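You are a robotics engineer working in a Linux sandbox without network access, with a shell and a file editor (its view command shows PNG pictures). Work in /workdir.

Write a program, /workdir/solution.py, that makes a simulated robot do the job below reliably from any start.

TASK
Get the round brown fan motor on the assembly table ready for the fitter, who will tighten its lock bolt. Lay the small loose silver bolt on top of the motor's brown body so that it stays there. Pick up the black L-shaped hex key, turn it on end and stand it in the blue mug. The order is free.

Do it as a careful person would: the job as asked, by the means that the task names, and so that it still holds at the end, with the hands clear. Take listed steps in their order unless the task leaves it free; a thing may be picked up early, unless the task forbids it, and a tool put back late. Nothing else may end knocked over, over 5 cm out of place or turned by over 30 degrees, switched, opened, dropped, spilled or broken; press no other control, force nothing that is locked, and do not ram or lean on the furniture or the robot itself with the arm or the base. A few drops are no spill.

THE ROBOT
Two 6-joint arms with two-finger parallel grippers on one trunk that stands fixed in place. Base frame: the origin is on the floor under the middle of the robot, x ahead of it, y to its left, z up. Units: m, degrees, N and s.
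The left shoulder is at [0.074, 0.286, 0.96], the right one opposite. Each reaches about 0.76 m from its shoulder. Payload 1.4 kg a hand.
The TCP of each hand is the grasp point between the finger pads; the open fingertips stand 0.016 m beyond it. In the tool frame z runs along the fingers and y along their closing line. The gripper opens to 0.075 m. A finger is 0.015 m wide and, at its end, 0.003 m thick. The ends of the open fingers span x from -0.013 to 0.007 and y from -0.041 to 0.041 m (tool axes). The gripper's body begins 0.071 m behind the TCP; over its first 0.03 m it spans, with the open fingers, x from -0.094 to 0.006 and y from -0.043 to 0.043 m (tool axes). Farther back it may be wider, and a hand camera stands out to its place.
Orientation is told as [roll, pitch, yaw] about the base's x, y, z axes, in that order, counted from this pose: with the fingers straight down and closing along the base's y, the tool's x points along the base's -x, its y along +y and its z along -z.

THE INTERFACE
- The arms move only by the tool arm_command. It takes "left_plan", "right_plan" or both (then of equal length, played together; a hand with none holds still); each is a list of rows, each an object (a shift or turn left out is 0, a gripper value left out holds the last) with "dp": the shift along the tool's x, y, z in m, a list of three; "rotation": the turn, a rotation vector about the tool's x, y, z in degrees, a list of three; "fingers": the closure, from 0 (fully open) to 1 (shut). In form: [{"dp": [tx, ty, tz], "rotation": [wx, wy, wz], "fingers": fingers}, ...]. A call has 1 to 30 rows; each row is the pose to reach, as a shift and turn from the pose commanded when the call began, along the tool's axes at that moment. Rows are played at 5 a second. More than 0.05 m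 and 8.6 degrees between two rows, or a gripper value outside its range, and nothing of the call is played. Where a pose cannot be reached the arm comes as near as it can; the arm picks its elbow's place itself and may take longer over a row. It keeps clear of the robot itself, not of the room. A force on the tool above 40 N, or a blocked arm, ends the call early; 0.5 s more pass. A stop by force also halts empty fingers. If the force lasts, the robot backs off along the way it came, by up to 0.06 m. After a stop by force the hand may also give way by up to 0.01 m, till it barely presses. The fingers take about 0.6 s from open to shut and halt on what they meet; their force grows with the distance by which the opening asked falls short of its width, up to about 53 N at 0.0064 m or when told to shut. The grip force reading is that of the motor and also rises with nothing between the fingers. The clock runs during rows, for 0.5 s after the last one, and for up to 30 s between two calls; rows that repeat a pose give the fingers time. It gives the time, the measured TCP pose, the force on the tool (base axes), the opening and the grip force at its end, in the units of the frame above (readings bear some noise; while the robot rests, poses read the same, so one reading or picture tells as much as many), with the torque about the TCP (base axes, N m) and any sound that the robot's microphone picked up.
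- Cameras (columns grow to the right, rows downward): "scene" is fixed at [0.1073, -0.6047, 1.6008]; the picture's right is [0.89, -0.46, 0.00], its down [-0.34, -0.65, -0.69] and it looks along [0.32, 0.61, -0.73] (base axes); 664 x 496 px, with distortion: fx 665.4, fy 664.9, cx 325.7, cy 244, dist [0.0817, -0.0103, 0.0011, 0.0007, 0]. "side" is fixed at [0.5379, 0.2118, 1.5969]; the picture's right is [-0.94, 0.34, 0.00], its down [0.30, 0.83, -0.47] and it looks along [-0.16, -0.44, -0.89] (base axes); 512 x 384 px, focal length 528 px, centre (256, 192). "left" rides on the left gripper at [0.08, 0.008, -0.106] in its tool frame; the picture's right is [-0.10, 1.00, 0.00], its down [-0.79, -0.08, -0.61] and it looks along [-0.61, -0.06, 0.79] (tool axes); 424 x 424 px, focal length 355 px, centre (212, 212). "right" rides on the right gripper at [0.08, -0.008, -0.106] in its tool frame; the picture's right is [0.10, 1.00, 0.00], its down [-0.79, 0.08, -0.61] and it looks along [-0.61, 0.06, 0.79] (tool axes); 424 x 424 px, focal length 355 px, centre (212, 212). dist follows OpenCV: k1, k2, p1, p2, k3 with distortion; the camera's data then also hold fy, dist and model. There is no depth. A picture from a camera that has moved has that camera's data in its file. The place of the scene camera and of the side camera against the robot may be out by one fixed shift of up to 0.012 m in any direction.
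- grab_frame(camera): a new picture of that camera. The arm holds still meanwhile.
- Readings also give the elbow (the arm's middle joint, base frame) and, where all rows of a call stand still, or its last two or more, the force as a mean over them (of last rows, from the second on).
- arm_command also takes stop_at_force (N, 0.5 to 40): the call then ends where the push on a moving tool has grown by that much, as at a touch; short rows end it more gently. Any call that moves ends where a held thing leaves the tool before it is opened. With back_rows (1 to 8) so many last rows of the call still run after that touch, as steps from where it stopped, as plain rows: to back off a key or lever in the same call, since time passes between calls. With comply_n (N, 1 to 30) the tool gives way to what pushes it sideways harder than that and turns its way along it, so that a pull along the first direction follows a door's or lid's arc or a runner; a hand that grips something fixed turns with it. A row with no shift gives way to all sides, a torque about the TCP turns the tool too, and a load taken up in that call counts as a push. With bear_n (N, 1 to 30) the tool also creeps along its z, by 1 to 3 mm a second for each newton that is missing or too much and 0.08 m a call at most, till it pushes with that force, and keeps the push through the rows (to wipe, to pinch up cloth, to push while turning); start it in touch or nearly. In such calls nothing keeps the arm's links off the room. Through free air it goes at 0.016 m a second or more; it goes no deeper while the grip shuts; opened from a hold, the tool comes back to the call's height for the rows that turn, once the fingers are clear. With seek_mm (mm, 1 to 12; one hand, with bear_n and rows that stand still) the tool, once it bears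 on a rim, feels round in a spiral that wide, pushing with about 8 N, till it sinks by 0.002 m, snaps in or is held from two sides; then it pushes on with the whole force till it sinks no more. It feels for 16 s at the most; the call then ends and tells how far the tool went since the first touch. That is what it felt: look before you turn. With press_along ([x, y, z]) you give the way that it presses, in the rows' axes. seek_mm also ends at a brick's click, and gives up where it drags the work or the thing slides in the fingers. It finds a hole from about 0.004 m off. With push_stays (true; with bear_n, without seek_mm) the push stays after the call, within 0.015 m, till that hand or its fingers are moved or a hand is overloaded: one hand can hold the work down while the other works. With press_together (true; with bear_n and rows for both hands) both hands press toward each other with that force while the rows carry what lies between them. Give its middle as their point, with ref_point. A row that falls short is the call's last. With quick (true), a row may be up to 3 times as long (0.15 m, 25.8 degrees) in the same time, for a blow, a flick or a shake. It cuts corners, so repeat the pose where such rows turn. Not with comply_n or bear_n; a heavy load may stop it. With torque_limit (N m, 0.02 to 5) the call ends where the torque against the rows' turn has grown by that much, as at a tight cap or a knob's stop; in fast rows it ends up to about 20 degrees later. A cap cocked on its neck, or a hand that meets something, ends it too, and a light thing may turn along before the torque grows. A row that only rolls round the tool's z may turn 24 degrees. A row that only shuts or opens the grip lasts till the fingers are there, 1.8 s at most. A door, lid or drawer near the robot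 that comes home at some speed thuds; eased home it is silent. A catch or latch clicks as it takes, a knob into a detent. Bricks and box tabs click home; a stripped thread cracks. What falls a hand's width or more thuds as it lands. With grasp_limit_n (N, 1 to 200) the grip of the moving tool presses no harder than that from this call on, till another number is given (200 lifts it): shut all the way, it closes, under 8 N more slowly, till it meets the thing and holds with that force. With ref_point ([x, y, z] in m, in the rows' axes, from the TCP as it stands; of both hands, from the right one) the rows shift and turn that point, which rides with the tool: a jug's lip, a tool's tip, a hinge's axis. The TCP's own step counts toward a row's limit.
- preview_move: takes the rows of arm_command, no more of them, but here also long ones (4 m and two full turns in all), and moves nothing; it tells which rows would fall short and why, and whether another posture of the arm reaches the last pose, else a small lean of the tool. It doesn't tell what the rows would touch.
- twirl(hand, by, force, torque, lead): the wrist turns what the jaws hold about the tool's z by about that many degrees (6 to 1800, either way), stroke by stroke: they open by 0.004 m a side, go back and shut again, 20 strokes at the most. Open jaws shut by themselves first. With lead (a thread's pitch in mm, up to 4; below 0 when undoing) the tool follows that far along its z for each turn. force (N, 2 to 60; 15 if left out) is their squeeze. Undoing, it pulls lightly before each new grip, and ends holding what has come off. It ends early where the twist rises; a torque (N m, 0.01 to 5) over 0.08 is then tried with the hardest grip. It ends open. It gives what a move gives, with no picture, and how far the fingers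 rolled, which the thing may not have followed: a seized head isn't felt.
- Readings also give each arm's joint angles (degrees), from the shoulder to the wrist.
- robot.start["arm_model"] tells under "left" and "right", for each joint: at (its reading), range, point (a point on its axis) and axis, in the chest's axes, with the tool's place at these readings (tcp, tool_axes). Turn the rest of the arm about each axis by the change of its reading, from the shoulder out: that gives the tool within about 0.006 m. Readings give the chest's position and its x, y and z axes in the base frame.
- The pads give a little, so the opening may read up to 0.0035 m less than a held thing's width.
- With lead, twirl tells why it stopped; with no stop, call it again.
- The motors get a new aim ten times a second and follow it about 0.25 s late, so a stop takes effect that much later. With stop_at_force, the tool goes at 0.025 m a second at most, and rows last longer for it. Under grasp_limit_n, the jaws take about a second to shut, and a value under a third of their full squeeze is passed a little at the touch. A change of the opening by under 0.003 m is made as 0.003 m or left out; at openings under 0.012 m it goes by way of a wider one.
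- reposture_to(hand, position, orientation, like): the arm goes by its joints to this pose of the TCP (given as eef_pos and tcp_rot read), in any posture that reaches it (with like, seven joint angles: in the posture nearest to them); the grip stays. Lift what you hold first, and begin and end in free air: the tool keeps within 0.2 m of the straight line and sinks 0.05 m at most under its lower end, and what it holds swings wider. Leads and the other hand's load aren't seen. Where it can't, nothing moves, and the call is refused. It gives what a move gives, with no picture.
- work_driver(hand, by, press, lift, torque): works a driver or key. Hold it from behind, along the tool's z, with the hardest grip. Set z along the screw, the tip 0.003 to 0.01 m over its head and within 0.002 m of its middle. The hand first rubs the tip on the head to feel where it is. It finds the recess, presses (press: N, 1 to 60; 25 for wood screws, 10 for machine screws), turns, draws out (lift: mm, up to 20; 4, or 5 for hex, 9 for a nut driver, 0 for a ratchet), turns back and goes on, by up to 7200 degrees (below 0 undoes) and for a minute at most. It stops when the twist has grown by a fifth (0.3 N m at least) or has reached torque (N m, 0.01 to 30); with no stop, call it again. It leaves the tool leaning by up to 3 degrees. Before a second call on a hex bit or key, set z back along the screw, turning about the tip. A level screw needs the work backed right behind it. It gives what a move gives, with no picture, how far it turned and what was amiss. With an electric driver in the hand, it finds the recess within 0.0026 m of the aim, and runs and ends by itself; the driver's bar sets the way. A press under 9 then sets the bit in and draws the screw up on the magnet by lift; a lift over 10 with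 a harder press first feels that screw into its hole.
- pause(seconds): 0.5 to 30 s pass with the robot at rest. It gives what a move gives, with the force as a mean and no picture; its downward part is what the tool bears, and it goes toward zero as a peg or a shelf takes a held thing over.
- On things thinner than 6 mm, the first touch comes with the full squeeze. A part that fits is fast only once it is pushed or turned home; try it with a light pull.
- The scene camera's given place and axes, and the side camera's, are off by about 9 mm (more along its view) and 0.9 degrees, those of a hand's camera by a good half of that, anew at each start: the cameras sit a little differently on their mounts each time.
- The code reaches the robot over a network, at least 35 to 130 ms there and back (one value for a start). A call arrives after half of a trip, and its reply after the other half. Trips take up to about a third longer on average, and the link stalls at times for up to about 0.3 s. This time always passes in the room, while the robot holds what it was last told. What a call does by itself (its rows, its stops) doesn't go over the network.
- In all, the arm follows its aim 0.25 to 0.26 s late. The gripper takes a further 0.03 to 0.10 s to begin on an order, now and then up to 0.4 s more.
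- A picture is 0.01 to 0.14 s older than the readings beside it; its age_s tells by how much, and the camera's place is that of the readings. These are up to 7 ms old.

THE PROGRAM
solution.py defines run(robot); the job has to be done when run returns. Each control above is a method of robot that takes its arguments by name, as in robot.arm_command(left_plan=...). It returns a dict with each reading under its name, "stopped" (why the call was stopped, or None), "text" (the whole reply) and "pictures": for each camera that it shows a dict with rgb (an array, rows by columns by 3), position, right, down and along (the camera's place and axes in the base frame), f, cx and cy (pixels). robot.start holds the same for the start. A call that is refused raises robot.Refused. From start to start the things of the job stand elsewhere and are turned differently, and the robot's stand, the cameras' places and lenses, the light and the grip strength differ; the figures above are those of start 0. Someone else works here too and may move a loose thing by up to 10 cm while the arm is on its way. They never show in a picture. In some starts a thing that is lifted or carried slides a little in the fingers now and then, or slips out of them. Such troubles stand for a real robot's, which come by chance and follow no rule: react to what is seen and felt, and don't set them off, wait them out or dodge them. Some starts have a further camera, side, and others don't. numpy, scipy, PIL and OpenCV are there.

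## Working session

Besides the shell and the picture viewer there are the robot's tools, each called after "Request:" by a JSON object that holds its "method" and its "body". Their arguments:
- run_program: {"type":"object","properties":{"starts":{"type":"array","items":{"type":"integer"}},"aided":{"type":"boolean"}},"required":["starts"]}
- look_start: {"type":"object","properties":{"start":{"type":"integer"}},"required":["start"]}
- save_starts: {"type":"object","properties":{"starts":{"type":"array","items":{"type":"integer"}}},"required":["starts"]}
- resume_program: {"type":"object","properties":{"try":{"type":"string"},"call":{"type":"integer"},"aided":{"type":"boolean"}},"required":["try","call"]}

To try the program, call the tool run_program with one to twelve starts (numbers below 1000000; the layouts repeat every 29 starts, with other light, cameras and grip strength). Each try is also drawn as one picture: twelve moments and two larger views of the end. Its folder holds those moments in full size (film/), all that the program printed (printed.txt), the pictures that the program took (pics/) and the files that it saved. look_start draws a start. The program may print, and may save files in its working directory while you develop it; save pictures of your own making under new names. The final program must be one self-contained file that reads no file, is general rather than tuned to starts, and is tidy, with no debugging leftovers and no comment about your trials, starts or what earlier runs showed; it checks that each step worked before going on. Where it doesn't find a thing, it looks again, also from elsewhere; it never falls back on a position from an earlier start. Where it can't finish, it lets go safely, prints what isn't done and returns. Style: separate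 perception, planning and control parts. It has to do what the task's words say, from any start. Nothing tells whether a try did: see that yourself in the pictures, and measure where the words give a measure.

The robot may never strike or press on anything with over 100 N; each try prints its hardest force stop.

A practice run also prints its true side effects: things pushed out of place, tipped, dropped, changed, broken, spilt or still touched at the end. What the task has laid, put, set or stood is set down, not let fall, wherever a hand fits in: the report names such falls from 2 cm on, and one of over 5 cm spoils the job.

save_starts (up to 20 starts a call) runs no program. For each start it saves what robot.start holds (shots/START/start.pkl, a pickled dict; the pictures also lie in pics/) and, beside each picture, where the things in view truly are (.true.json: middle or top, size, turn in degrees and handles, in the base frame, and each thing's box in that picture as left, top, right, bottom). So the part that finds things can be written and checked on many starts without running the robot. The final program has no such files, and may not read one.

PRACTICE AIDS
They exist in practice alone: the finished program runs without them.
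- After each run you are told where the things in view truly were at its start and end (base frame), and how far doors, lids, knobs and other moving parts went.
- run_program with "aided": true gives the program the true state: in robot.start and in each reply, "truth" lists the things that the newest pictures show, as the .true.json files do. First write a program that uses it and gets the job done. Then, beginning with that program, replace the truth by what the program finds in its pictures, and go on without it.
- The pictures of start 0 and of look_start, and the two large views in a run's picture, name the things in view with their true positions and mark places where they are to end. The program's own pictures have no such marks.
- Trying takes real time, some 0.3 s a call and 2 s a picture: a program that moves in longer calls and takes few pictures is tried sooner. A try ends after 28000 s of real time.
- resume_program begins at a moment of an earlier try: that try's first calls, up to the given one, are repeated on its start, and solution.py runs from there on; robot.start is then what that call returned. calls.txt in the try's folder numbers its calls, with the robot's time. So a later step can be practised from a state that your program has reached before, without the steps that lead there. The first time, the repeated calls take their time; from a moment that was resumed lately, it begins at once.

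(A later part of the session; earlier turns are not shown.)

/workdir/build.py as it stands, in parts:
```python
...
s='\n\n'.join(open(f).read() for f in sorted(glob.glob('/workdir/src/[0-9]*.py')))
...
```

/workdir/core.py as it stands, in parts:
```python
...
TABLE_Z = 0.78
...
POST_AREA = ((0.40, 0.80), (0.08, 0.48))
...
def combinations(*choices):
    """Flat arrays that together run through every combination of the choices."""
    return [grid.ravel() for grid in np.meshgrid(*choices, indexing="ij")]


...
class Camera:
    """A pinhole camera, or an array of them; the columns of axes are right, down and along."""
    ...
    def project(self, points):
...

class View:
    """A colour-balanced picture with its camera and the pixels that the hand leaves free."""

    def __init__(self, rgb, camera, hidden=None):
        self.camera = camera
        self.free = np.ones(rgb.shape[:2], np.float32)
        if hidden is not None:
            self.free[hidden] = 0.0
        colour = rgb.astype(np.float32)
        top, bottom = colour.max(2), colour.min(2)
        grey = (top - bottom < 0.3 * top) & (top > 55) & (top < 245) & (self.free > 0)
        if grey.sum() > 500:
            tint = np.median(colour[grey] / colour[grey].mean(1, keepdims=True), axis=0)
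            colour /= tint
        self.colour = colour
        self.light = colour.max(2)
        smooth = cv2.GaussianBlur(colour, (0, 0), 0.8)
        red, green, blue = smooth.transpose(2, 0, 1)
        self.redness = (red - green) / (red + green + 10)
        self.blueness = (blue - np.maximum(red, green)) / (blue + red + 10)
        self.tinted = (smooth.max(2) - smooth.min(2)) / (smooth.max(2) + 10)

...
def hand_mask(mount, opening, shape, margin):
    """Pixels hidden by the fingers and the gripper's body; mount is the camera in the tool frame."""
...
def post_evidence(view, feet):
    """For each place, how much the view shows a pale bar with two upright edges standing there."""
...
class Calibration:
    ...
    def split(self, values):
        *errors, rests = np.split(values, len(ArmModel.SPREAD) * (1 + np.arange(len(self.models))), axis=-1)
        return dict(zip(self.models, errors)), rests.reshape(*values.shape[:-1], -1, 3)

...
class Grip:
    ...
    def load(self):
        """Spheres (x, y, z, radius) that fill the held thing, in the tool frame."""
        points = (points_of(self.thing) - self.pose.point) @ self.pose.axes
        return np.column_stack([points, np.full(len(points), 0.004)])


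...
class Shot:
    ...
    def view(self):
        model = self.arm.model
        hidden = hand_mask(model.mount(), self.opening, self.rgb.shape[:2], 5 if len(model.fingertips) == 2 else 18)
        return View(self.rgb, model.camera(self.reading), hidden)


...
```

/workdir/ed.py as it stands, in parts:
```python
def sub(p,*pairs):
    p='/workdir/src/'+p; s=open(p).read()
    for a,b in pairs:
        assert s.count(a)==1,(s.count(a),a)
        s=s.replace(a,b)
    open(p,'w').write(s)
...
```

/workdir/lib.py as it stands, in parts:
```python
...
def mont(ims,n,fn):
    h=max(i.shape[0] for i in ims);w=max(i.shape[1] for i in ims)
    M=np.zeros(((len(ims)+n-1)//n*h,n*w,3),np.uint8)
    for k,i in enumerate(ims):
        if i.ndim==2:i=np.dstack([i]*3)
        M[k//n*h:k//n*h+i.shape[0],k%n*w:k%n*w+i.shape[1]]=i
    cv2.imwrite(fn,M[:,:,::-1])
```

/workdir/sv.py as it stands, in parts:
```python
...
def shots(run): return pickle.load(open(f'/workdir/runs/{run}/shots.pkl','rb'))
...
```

View /workdir/runs/034_start2072/film.png

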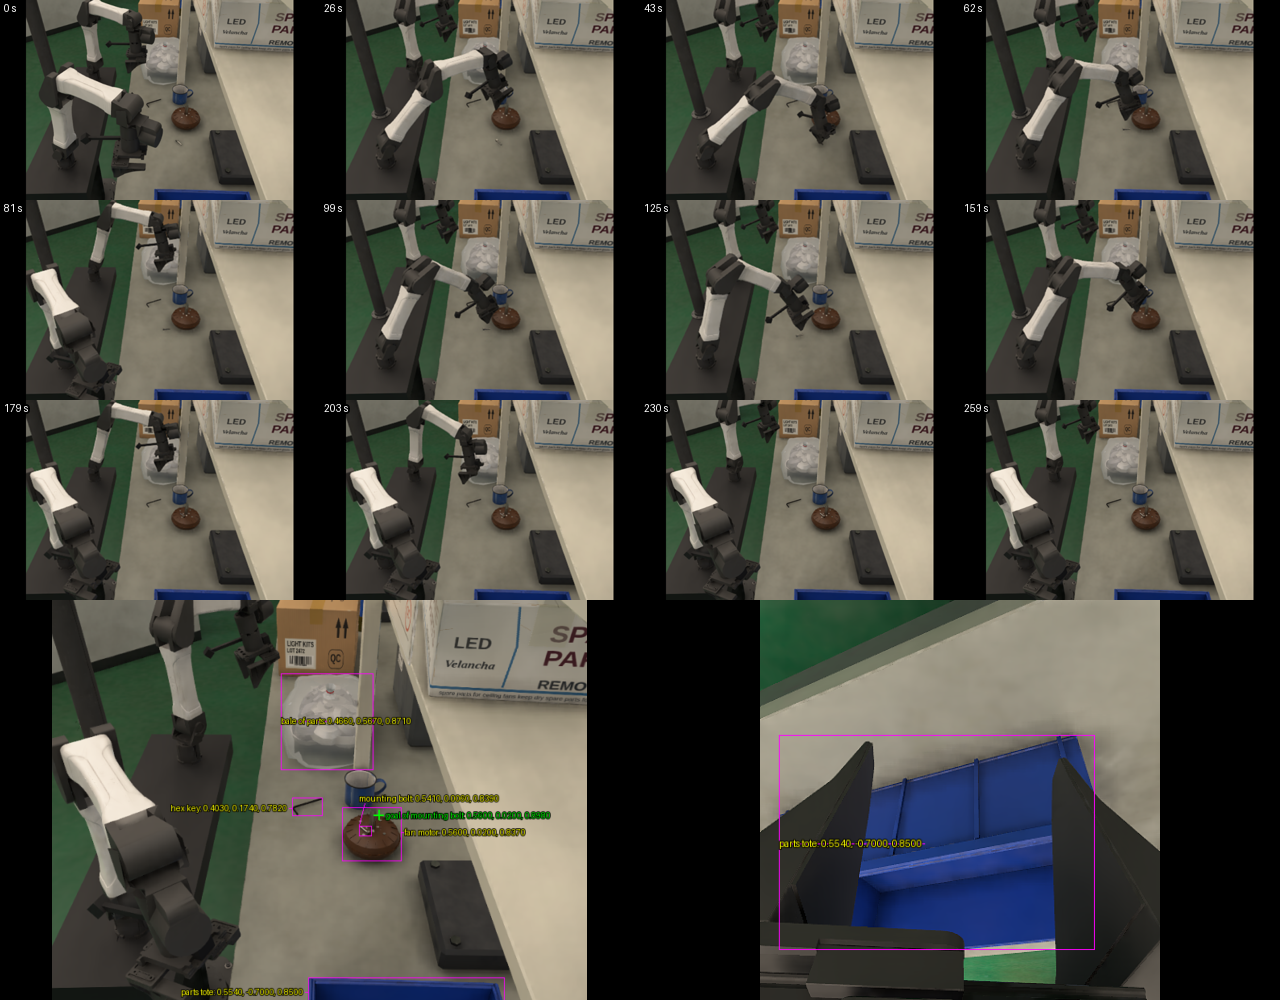

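```bash
cd /workdir && cat > pf.py <<'EOF'
"post evidence in the logged survey shots: pf.py runprefixes"
import sys,glob,pickle,os,sv,lib
from core import *
from multiprocessing import Pool
PT=pickle.load(open('post.pkl','rb'))
feet=np.column_stack(combinations(*(np.arange(low,high,0.004) for low,high in POST_AREA),[TABLE_Z]))
def one(r):
    if not os.path.exists(r+'/shots.pkl'): return
    S=[d for d in sv.shots(r[5:]) if d['name']=='survey' and d['hand']=='left' and d['read'][1][2,2]>-.85]
    t=PT[int(r.split('start')[1])%29][0]; E=[post_evidence(sv.view(d),feet) for d in S]; s=sum(E); b=s.argmax(); dist=np.linalg.norm(feet[:,:2]-t[:2],axis=1)
    near=np.where(dist<.04,s,0).argmax()
    return round(s[b],2),r[5:],((feet[b]-t)[:2]*1e3).round(),[round(e[near],2) for e in E],'far',round(s[dist>.06].max(),2)
if __name__=='__main__':
    with Pool(2) as p: R=sorted(filter(None,p.map(one,sorted(sum((glob.glob(f'runs/{a}*') for a in sys.argv[1:]),[])))),key=lambda r:r[0])
    print(len(R))
    for r in R[:10]: print(*r)
    print('worst place'); [print(*r) for r in sorted(R,key=lambda r:-np.hypot(*r[2]))[:6]]
EOF
export OMP_NUM_THREADS=1; python3 pf.py 016 017 019 02 03; python3 sv.py 3 1.0 survey 034_start2072
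```

```text
114
0.11 034_start2072 [ 72. -32.] [np.float64(0.0), np.float64(0.06)] far 0.11
1.01 029_start2049 [-12. -64.] [np.float64(0.44), np.float64(0.44)] far 1.01
1.02 034_start2078 [60. 40.] [np.float64(0.42), np.float64(0.51)] far 1.02
1.05 023_start309 [ -8. -56.] [np.float64(0.34), np.float64(0.53)] far 1.03
1.07 025_start1034 [ -4. -64.] [np.float64(0.48), np.float64(0.41)] far 1.07
1.07 027_start1022 [0. 4.] [np.float64(0.54), np.float64(0.53)] far 0.83
1.08 023_start312 [8. 8.] [np.float64(0.54), np.float64(0.53)] far 0.83
1.1 019_start225 [-4.  8.] [np.float64(0.53), np.float64(0.57)] far 0.84
1.12 029_start2052 [0. 4.] [np.float64(0.57), np.float64(0.55)] far 1.1
1.13 016_start167 [-4.  8.] [np.float64(0.57), np.float64(0.55)] far 0.91
worst place
0.11 034_start2072 [ 72. -32.] [np.float64(0.0), np.float64(0.06)] far 0.11
1.02 034_start2078 [60. 40.] [np.float64(0.42), np.float64(0.51)] far 1.02
1.01 029_start2049 [-12. -64.] [np.float64(0.44), np.float64(0.44)] far 1.01
1.07 025_start1034 [ -4. -64.] [np.float64(0.48), np.float64(0.41)] far 1.07
1.05 023_start309 [ -8. -56.] [np.float64(0.34), np.float64(0.53)] far 1.03
1.54 019_start216 [52.  4.] [np.float64(0.91), np.float64(0.49)] far 1.0
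```

View /workdir/view/a.png

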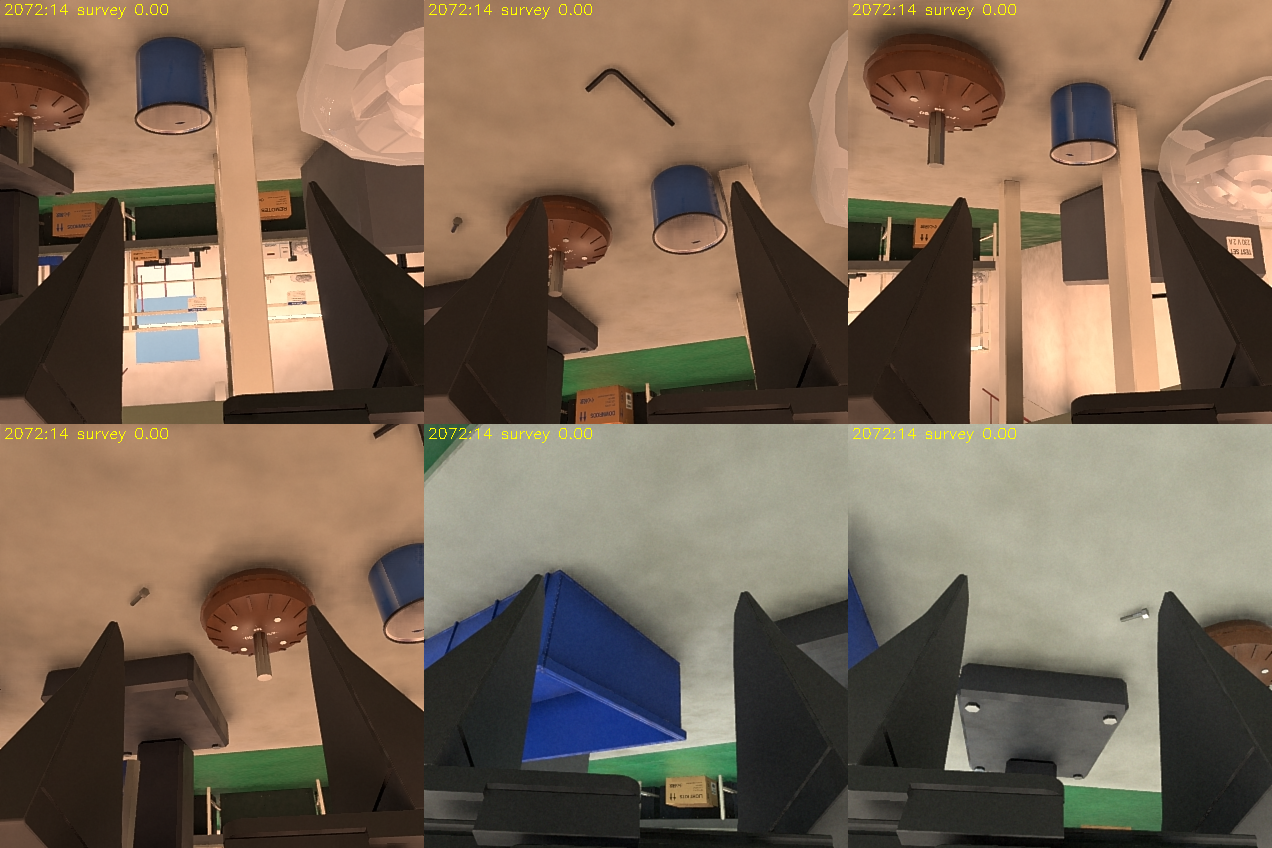

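```bash
cd /workdir && cat > wb.py <<'EOF'
"colour casts: table against fingers"
import sys,glob,pickle,os,sv,lib
from core import *
from multiprocessing import Pool
def one(r):
    if not os.path.exists(r+'/shots.pkl'): return []
    out=[]; S=sv.shots(r[5:])
    for h in('left','right'):
        d=[d for d in S if d['hand']==h and d['name']=='survey' and d['read'][1][2,2]<-.85]
        if not d: continue
        d=d[-1]; c=d['rgb'].astype(float); hid=hand_mask(Camera(*d['mount']),.075,(424,424),0); n=c/(c.mean(2,keepdims=True)+1)
        t=np.median(n[:150,100:330].reshape(-1,3),0); f=np.median(n[hid],0)
        out.append((round(1-t.min()/t.max(),2),r[5:],h,t.round(2),(f/t/(f/t).mean()).round(2),int(np.median(c[:150,100:330])),int(np.median(c[hid]))))
    return out
if __name__=='__main__':
    with Pool(2) as p: R=sorted(sum(p.map(one,sorted(sum((glob.glob(f'runs/{a}*') for a in('016','017','019','02','03')),[]))),[]),key=lambda r:-r[0])
    print(len(R),np.percentile([r[0] for r in R],[10,50,75,90,95]))
    for r in R[:10]: print(*r)
    F=np.array([r[4] for r in R]); print(F.mean(0),F.std(0),F.min(0),F.max(0)); print('light',np.percentile([r[5] for r in R],[0,5,50,95,100]),np.percentile([r[6] for r in R],[0,5,50,95,100]))
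    T=np.array([r[3] for r in R]); print(T.min(0),T.max(0))
    PT=pickle.load(open('post.pkl','rb')); B={}
    for r in glob.glob('runs/02[23]*')+glob.glob('runs/029*')+glob.glob('runs/033*'):
        l=int(r.split('start')[1])%29
        if l in B: continue
        for n,k,o in pickle.load(open(r+'/log.pkl','rb')):
            b=[t for t in o.get('truth') or [] if t['name']=='bale of parts' and 'centre' in t]
            if b: B[l]=b[0]; break
    pickle.dump(B,open('bale.pkl','wb')); print(B[19])
    print([(l,((np.array(PT[l][0][:2])-B[l]['centre'][:2])*1e3).round().astype(int).tolist()) for l in sorted(B)])
EOF
export OMP_NUM_THREADS=1; python3 wb.py;  python3 sv.py 3 1.0 survey 034_start2078
```

```text
228 [0.06 0.11 0.14 0.18 0.22]
0.46 016_start176 left [1.31 0.96 0.7 ] [0.77 1.01 1.22] 108 65
0.44 033_start2032 left [1.3  0.96 0.72] [0.81 1.04 1.15] 105 40
0.42 034_start2072 left [1.27 0.97 0.74] [1.03 1.   0.97] 133 33
0.38 022_start292 left [1.25 0.95 0.77] [0.81 1.03 1.16] 101 49
0.34 020_start234 left [1.22 0.95 0.8 ] [0.8  1.02 1.18] 104 58
0.25 022_start290 right [1.11 1.03 0.83] [0.98 0.98 1.04] 126 59
0.24 033_start2032 right [1.11 1.02 0.85] [1.   1.01 1.  ] 166 42
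0.23 017_start183 left [1.09 1.05 0.84] [0.96 0.99 1.04] 134 39
0.22 017_start183 right [1.09 1.03 0.86] [0.96 0.99 1.05] 153 51
0.22 019_start218 left [1.09 1.03 0.85] [0.96 0.99 1.05] 115 47
[0.97881579 0.99276316 1.0279386 ] [0.02952699 0.00963346 0.02746059] [0.77 0.97 0.97] [1.03 1.04 1.22]
light [ 92.  107.  143.5 178.  198. ] [27.   32.   43.   58.65 70.  ]
[0.93 0.95 0.7 ] [1.31 1.08 1.01]
{'name': 'bale of parts', 'centre': [0.566, 0.517, 0.871], 'size': [0.46, 0.3, 0.183], 'yaw': -93.0, 'tilt': 0, 'foot_top_z': [0.78, 0.963]}
[(0, [88, -303]), (1, [86, -287]), (2, [88, -301]), (3, [80, -301]), (4, [84, -299]), (5, [86, -301]), (6, [94, -297]), (7, [90, -297]), (8, [80, -303]), (9, [88, -295]), (10, [94, -291]), (11, [84, -301]), (12, [86, -297]), (13, [50, -303]), (14, [90, -299]), (15, [86, -295]), (16, [90, -295]), (17, [88, -295]), (18, [82, -303]), (19, [94, -237]), (20, [88, -297]), (22, [80, -299]), (23, [90, -299]), (25, [82, -297]), (26, [92, -293]), (27, [84, -299]), (28, [96, -289])]
```

View /workdir/view/a.png

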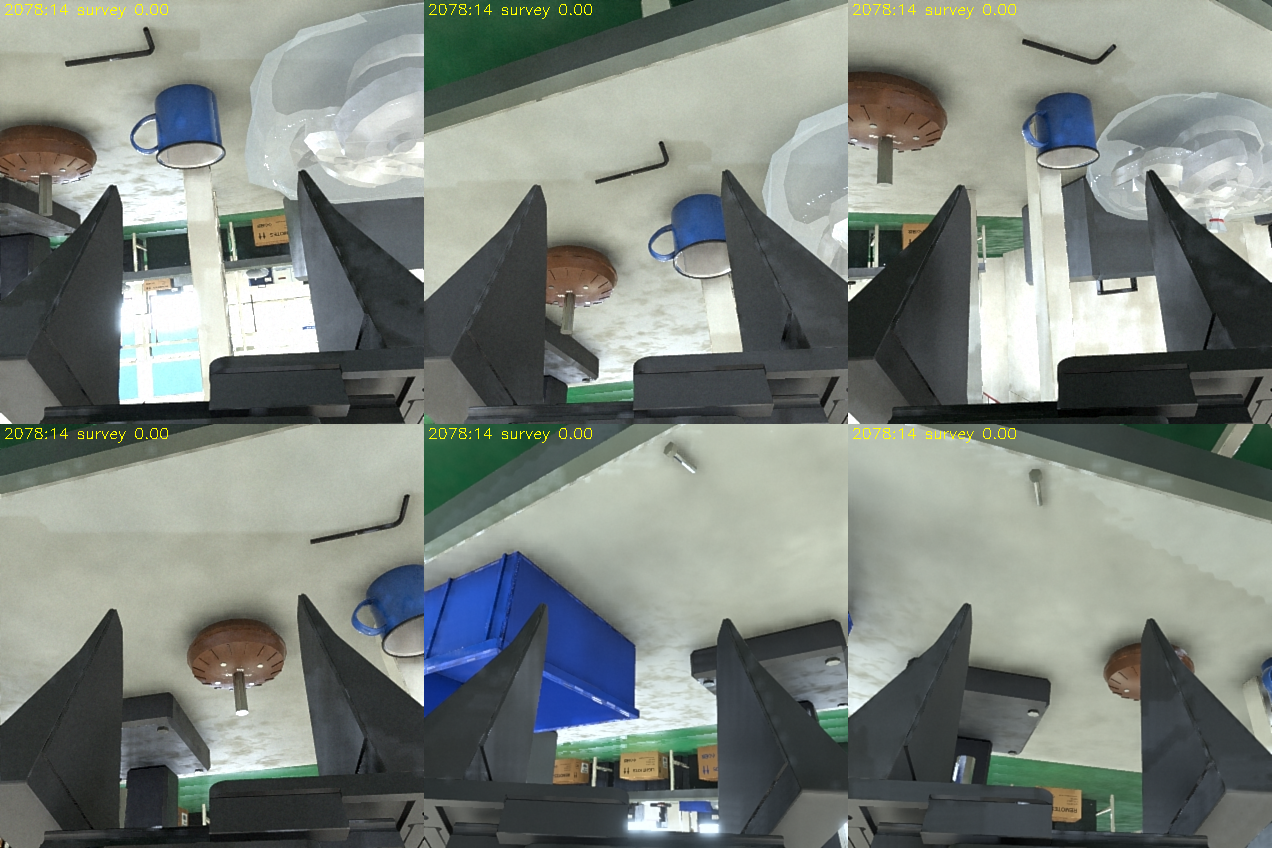

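```bash
cd /workdir && cat > e.py <<'EOF'
from ed import *
sub("20_perception.py",
("""        self.camera = camera
        self.free = np.ones(rgb.shape[:2], np.float32)
        if hidden is not None:
            self.free[hidden] = 0.0
        colour = rgb.astype(np.float32)
        top, bottom = colour.max(2), colour.min(2)
        grey = (top - bottom < 0.3 * top) & (top > 55) & (top < 245) & (self.free > 0)
        if grey.sum() > 500:
            tint = np.median(colour[grey] / colour[grey].mean(1, keepdims=True), axis=0)
            colour /= tint
        self.colour = colour
""","""        self.camera = camera
        self.free = np.ones(rgb.shape[:2], np.float32)
        if hidden is not None:
            self.free[hidden] = 0.0
        colour = rgb / tint_of(rgb.reshape(-1, 3) if hidden is None else rgb[hidden])      # the hand is grey
        top, bottom = colour.max(2), colour.min(2)
        grey = (top - bottom < 0.25 * top) & (top > 55) & (rgb.max(2) < 245) & (self.free > 0)
        if grey.sum() > 500:
            colour /= tint_of(colour[grey])
        self.colour = colour
"""),
("""class View:
""",'''def tint_of(pixels):
    """The usual share of each colour in these pixels; it is 1 for grey."""
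    pixels = pixels.astype(np.float32) + 0.5
    return np.median(pixels / pixels.mean(1, keepdims=True), axis=0)


class View:
'''))
EOF
python3 e.py; python3 build.py odd; python3 - <<'EOF'
import pickle,numpy as np
PT=pickle.load(open('post.pkl','rb')); B=pickle.load(open('bale.pkl','rb'))
B[21]={'centre':[.466,.617]}; B[24]={'centre':[.466,.567]}
for l in range(29):
    t=list(PT[l]); t[0]=np.array([B[l]['centre'][0]+.087,B[l]['centre'][1]-.298,.78]); PT[l]=type(PT[l])(t)
pickle.dump(PT,open('post.pkl','wb'))
EOF
cat > pf.py <<'EOF'
"post evidence in the logged survey shots: pf.py mode"
import sys,glob,pickle,os,sv,lib
from core import *
from multiprocessing import Pool
PT=pickle.load(open('post.pkl','rb'))
feet=np.column_stack(combinations(*(np.arange(low,high,0.004) for low,high in POST_AREA),[TABLE_Z]))
def one(r):
    if not os.path.exists(r+'/shots.pkl'): return
    A=sv.shots(r[5:]); S=[d for d in A if d['name']=='survey' and d['hand']=='left' and (d['read'][1][2,2]>-.85 or 'all' in sys.argv)]
    if 'mug' in sys.argv: S+=[d for d in A if d['name']=='mug'][:1]
    t=PT[int(r.split('start')[1])%29][0]; E=[post_evidence(sv.view(d),feet) for d in S]; s=sum(E); b=s.argmax(); dist=np.linalg.norm(feet[:,:2]-t[:2],axis=1)
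    near=np.where(dist<.03,s,0).argmax(); far=np.where(dist>.05,s,0).argmax()
    f=lambda i:' '.join(f'{e[i]:.2f}' for e in E)
    return round(s[near]-s[far],2),r[5:],'L%d'%(int(r.split('start')[1])%29),((feet[b]-t)[:2]*1e3).round(),f(near),'| far',f(far),((feet[far]-t)[:2]*1e3).round(),round(s[near],2)
if __name__=='__main__':
    with Pool(2) as p: R=sorted(filter(None,p.map(one,sorted(sum((glob.glob(f'runs/{a}*') for a in('016','017','019','02','03')),[])))),key=lambda r:r[0])
    print(len(R),'margin',np.percentile([r[0] for r in R],[0,5,10,25,50]),'err',np.percentile([np.hypot(*r[3]) for r in R],[50,90,97,100]).round(),'least',min(r[-1] for r in R))
    for r in R[:7]: print(*r[:-1])
EOF
export OMP_NUM_THREADS=1; time python3 pf.py; python3 pf.py all; python3 pf.py all mug
```

```text
114 margin [0.     0.0665 0.216  0.3875 0.54  ] err [  6.  13.  20. 121.] least 1.01
-0.0 034_start2078 L19 [ 67. 101.] 0.44 0.58 | far 0.30 0.72 [ 67. 101.]
0.01 020_start233 L1 [  3. -13.] 0.65 0.49 | far 0.39 0.74 [127. 111.]
0.01 023_start309 L19 [-1.  5.] 0.55 0.50 | far 0.31 0.72 [143. 109.]
0.02 029_start2052 L22 [-3.  3.] 0.57 0.55 | far 0.19 0.90 [145. 143.]
0.03 023_start316 L26 [  9. -35.] 0.59 0.69 | far 0.67 0.57 [-39. -39.]
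0.06 019_start224 L21 [-41. -11.] 0.96 0.30 | far 0.87 0.33 [-49. -15.]
0.07 029_start2049 L19 [-5. -3.] 0.47 0.54 | far 0.57 0.37 [-105.   57.]
114 margin [-0.07    0.0265  0.136   0.3     0.54  ] err [  7.  16.  37. 103.] least 1.08
-0.07 021_start277 L16 [ -1. -37.] 0.95 0.00 0.95 0.00 | far 0.54 0.66 0.77 0.00 [-49. -37.]
-0.05 034_start2072 L13 [-61.   3.] 0.75 0.00 0.52 0.00 | far 0.93 0.12 0.26 0.00 [-61.   3.]
-0.02 034_start2078 L19 [-89. -51.] 0.46 0.00 0.52 0.27 | far 0.23 0.29 0.47 0.28 [-89. -51.]
0.01 020_start233 L1 [  3. -13.] 0.65 0.00 0.49 0.00 | far 0.39 0.00 0.74 0.00 [127. 111.]
0.02 017_start191 L17 [-3.  7.] 0.96 0.00 0.93 0.00 | far 0.68 0.31 0.88 0.00 [-43. -29.]
0.02 029_start2052 L22 [-3.  3.] 0.57 0.00 0.55 0.00 | far 0.19 0.00 0.90 0.00 [145. 143.]
0.03 023_start316 L26 [  9. -35.] 0.59 0.00 0.69 0.00 | far 0.67 0.00 0.57 0.00 [-39. -39.]
114 margin [-0.09    0.0595  0.206   0.48    0.61  ] err [  8.  17.  40. 129.] least 1.14
-0.09 034_start2048 L18 [-41. -41.] 0.82 0.00 0.70 0.00 0.18 | far 0.45 0.35 0.55 0.00 0.44 [-41. -41.]
-0.02 034_start2072 L13 [ -45. -121.] 0.00 0.00 0.59 0.00 0.75 | far 0.33 0.42 0.09 0.07 0.46 [ -45. -121.]
0.01 020_start233 L1 [  3. -13.] 0.65 0.00 0.49 0.00 0.00 | far 0.39 0.00 0.74 0.00 0.00 [127. 111.]
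0.01 034_start2078 L19 [-9. -3.] 0.32 0.05 0.57 0.20 0.48 | far 0.23 0.29 0.47 0.28 0.35 [-89. -51.]
0.03 019_start224 L21 [-41. -11.] 0.94 0.00 0.30 0.00 0.34 | far 0.87 0.00 0.33 0.00 0.36 [-49. -15.]
0.04 023_start308 L18 [-5. -1.] 0.88 0.00 0.59 0.00 0.17 | far 0.43 0.21 0.59 0.00 0.36 [-45. -41.]
0.07 021_start277 L16 [-13. -41.] 0.57 0.00 0.93 0.00 0.55 | far 0.54 0.66 0.77 0.00 0.01 [-49. -37.]
real	0m26.220s
user	0m42.292s
sys	0m5.400s
```

```bash
cd /workdir && cat > pe.py <<'EOF'
"post errors in the traces"
import sys,glob,pickle,re,numpy as np
PT=pickle.load(open('post.pkl','rb')); R=[]
for r in sorted(sum((glob.glob(f'runs/{a}*') for a in sys.argv[1:]),[])):
    t=PT[int(r.split('start')[1])%29][0][:2]
    P=[((np.array(m.split()[:2],float)-t)*1e3).round().astype(int).tolist() for m in re.findall(r'^\d+ post \[(.*?)\]',open(r+'/trace.txt').read(),re.M)]
    if P: R.append((max(np.hypot(*p) for p in P),r[5:],'L%d'%(int(r.split('start')[1])%29),P[:4]))
R.sort(reverse=True); print(len(R),np.percentile([r[0] for r in R],[50,75,90]).round())
for r in R[:9]: print(*r[1:])
EOF
python3 pe.py 021 022 023 025 029 033 034
cat > pv.py <<'EOF'
"left survey shots with the true post drawn"
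import sys,pickle,sv,lib
from core import *
PT=pickle.load(open('post.pkl','rb')); ims=[]
for r in sys.argv[1:]:
    for d in sv.shots(r):
        if d['name']=='survey' and d['hand']=='left' and d['read'][1][2,2]>-.85:
            im=np.clip(sv.view(d).colour,0,255).astype(np.uint8).copy(); t=PT[int(r.split('start')[1])%29][0]
            for u in Camera(*d['cam']).project(np.array([t+[a,b,h] for a in(-.018,.018) for b in(-.018,.018) for h in np.arange(0,.27,.04)])): cv2.circle(im,tuple(np.rint(u).astype(int)),1,(255,0,0),-1)
            cv2.putText(im,r,(3,14),0,.5,(255,255,0),1); ims.append(cv2.resize(im,None,fx=.75,fy=.75,interpolation=cv2.INTER_AREA))
lib.mont(ims,4,'view/a.png')
EOF
python3 pv.py 020_start233 029_start2052 023_start316 034_start2072 021_start277 029_start2049
```

```text
70 [ 7. 10. 15.]
034_start2078 L19 [[67, 101], [71, 97], [3, -3], [67, 93]]
023_start316 L26 [[9, -35], [-39, -43], [9, -39], [9, -39]]
029_start2043 L13 [[-41, 3], [-5, -1], [-5, -1], [-5, -1]]
023_start303 L13 [[-41, 3], [-9, -1], [-1, -1], [-1, -1]]
029_start2033 L3 [[-19, -3], [-3, -3], [-7, -3], [-3, -3]]
025_start1018 L3 [[-19, 1], [-11, 1], [-7, -3], [-7, -3]]
033_start2035 L5 [[3, 1], [-1, 1], [-1, 1], [7, 5]]
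034_start2065 L6 [[7, 13], [-1, 5], [-5, 5], [-1, 5]]
021_start238 L6 [[7, 13], [-5, 9], [7, 9]]
```

View /workdir/view/a.png

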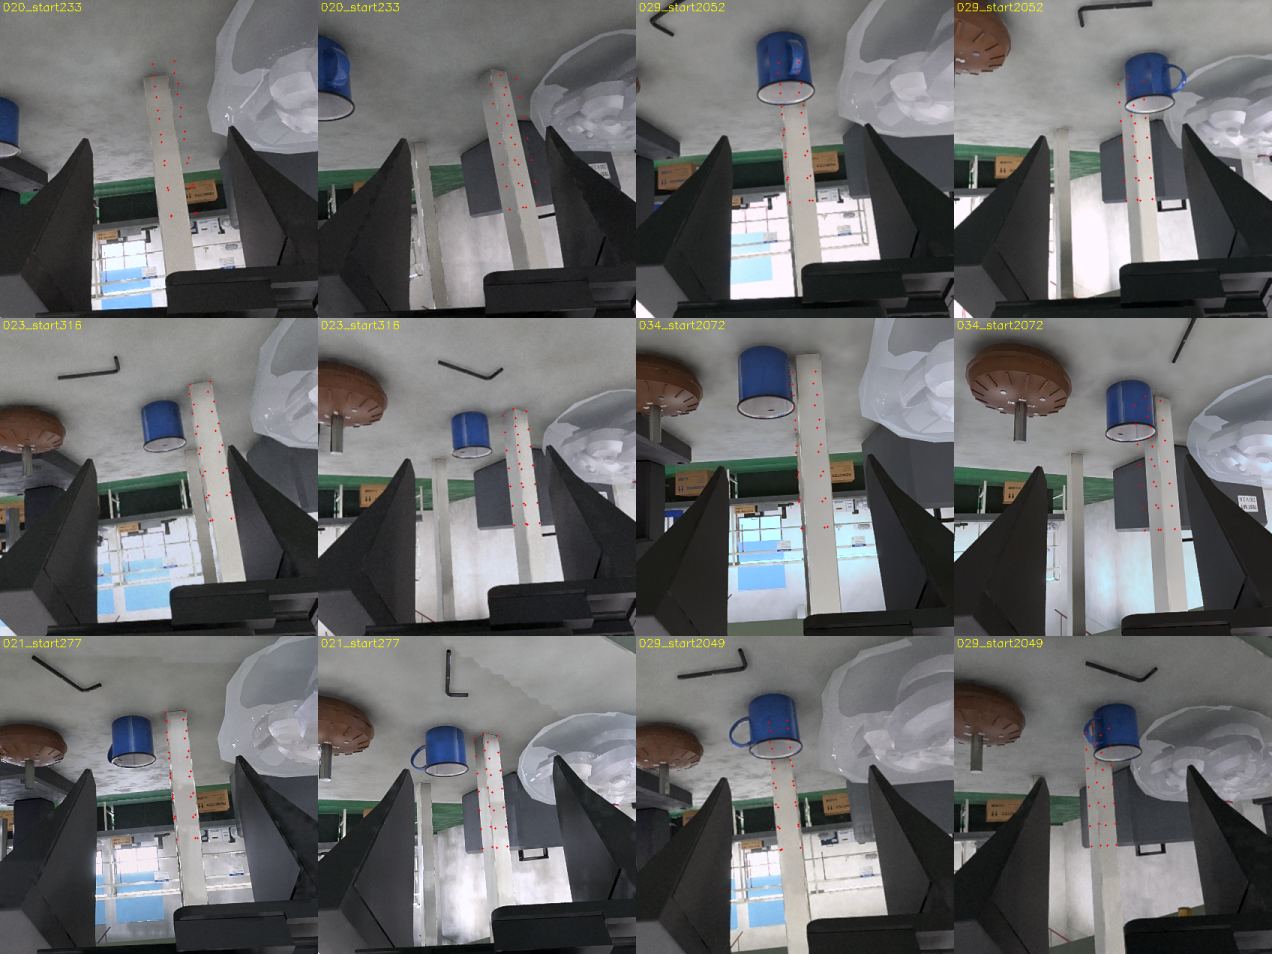

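```bash
cd /workdir && wc -l src/*.py
```

```text
    48 src/00_head.py
   216 src/10_geometry.py
   658 src/20_perception.py
   142 src/30_calibration.py
   418 src/40_planning.py
   139 src/50_control.py
   221 src/55_tracking.py
   269 src/60_job.py
    74 src/dev_tail.py
    39 src/odd_tail.py
    10 src/res_tail.py
    47 src/x1_tail.py
    76 src/x2_tail.py
    80 src/x3_tail.py
    70 src/x4_tail.py
    17 src/x5_tail.py
    49 src/xbase.py
  2573 total
```

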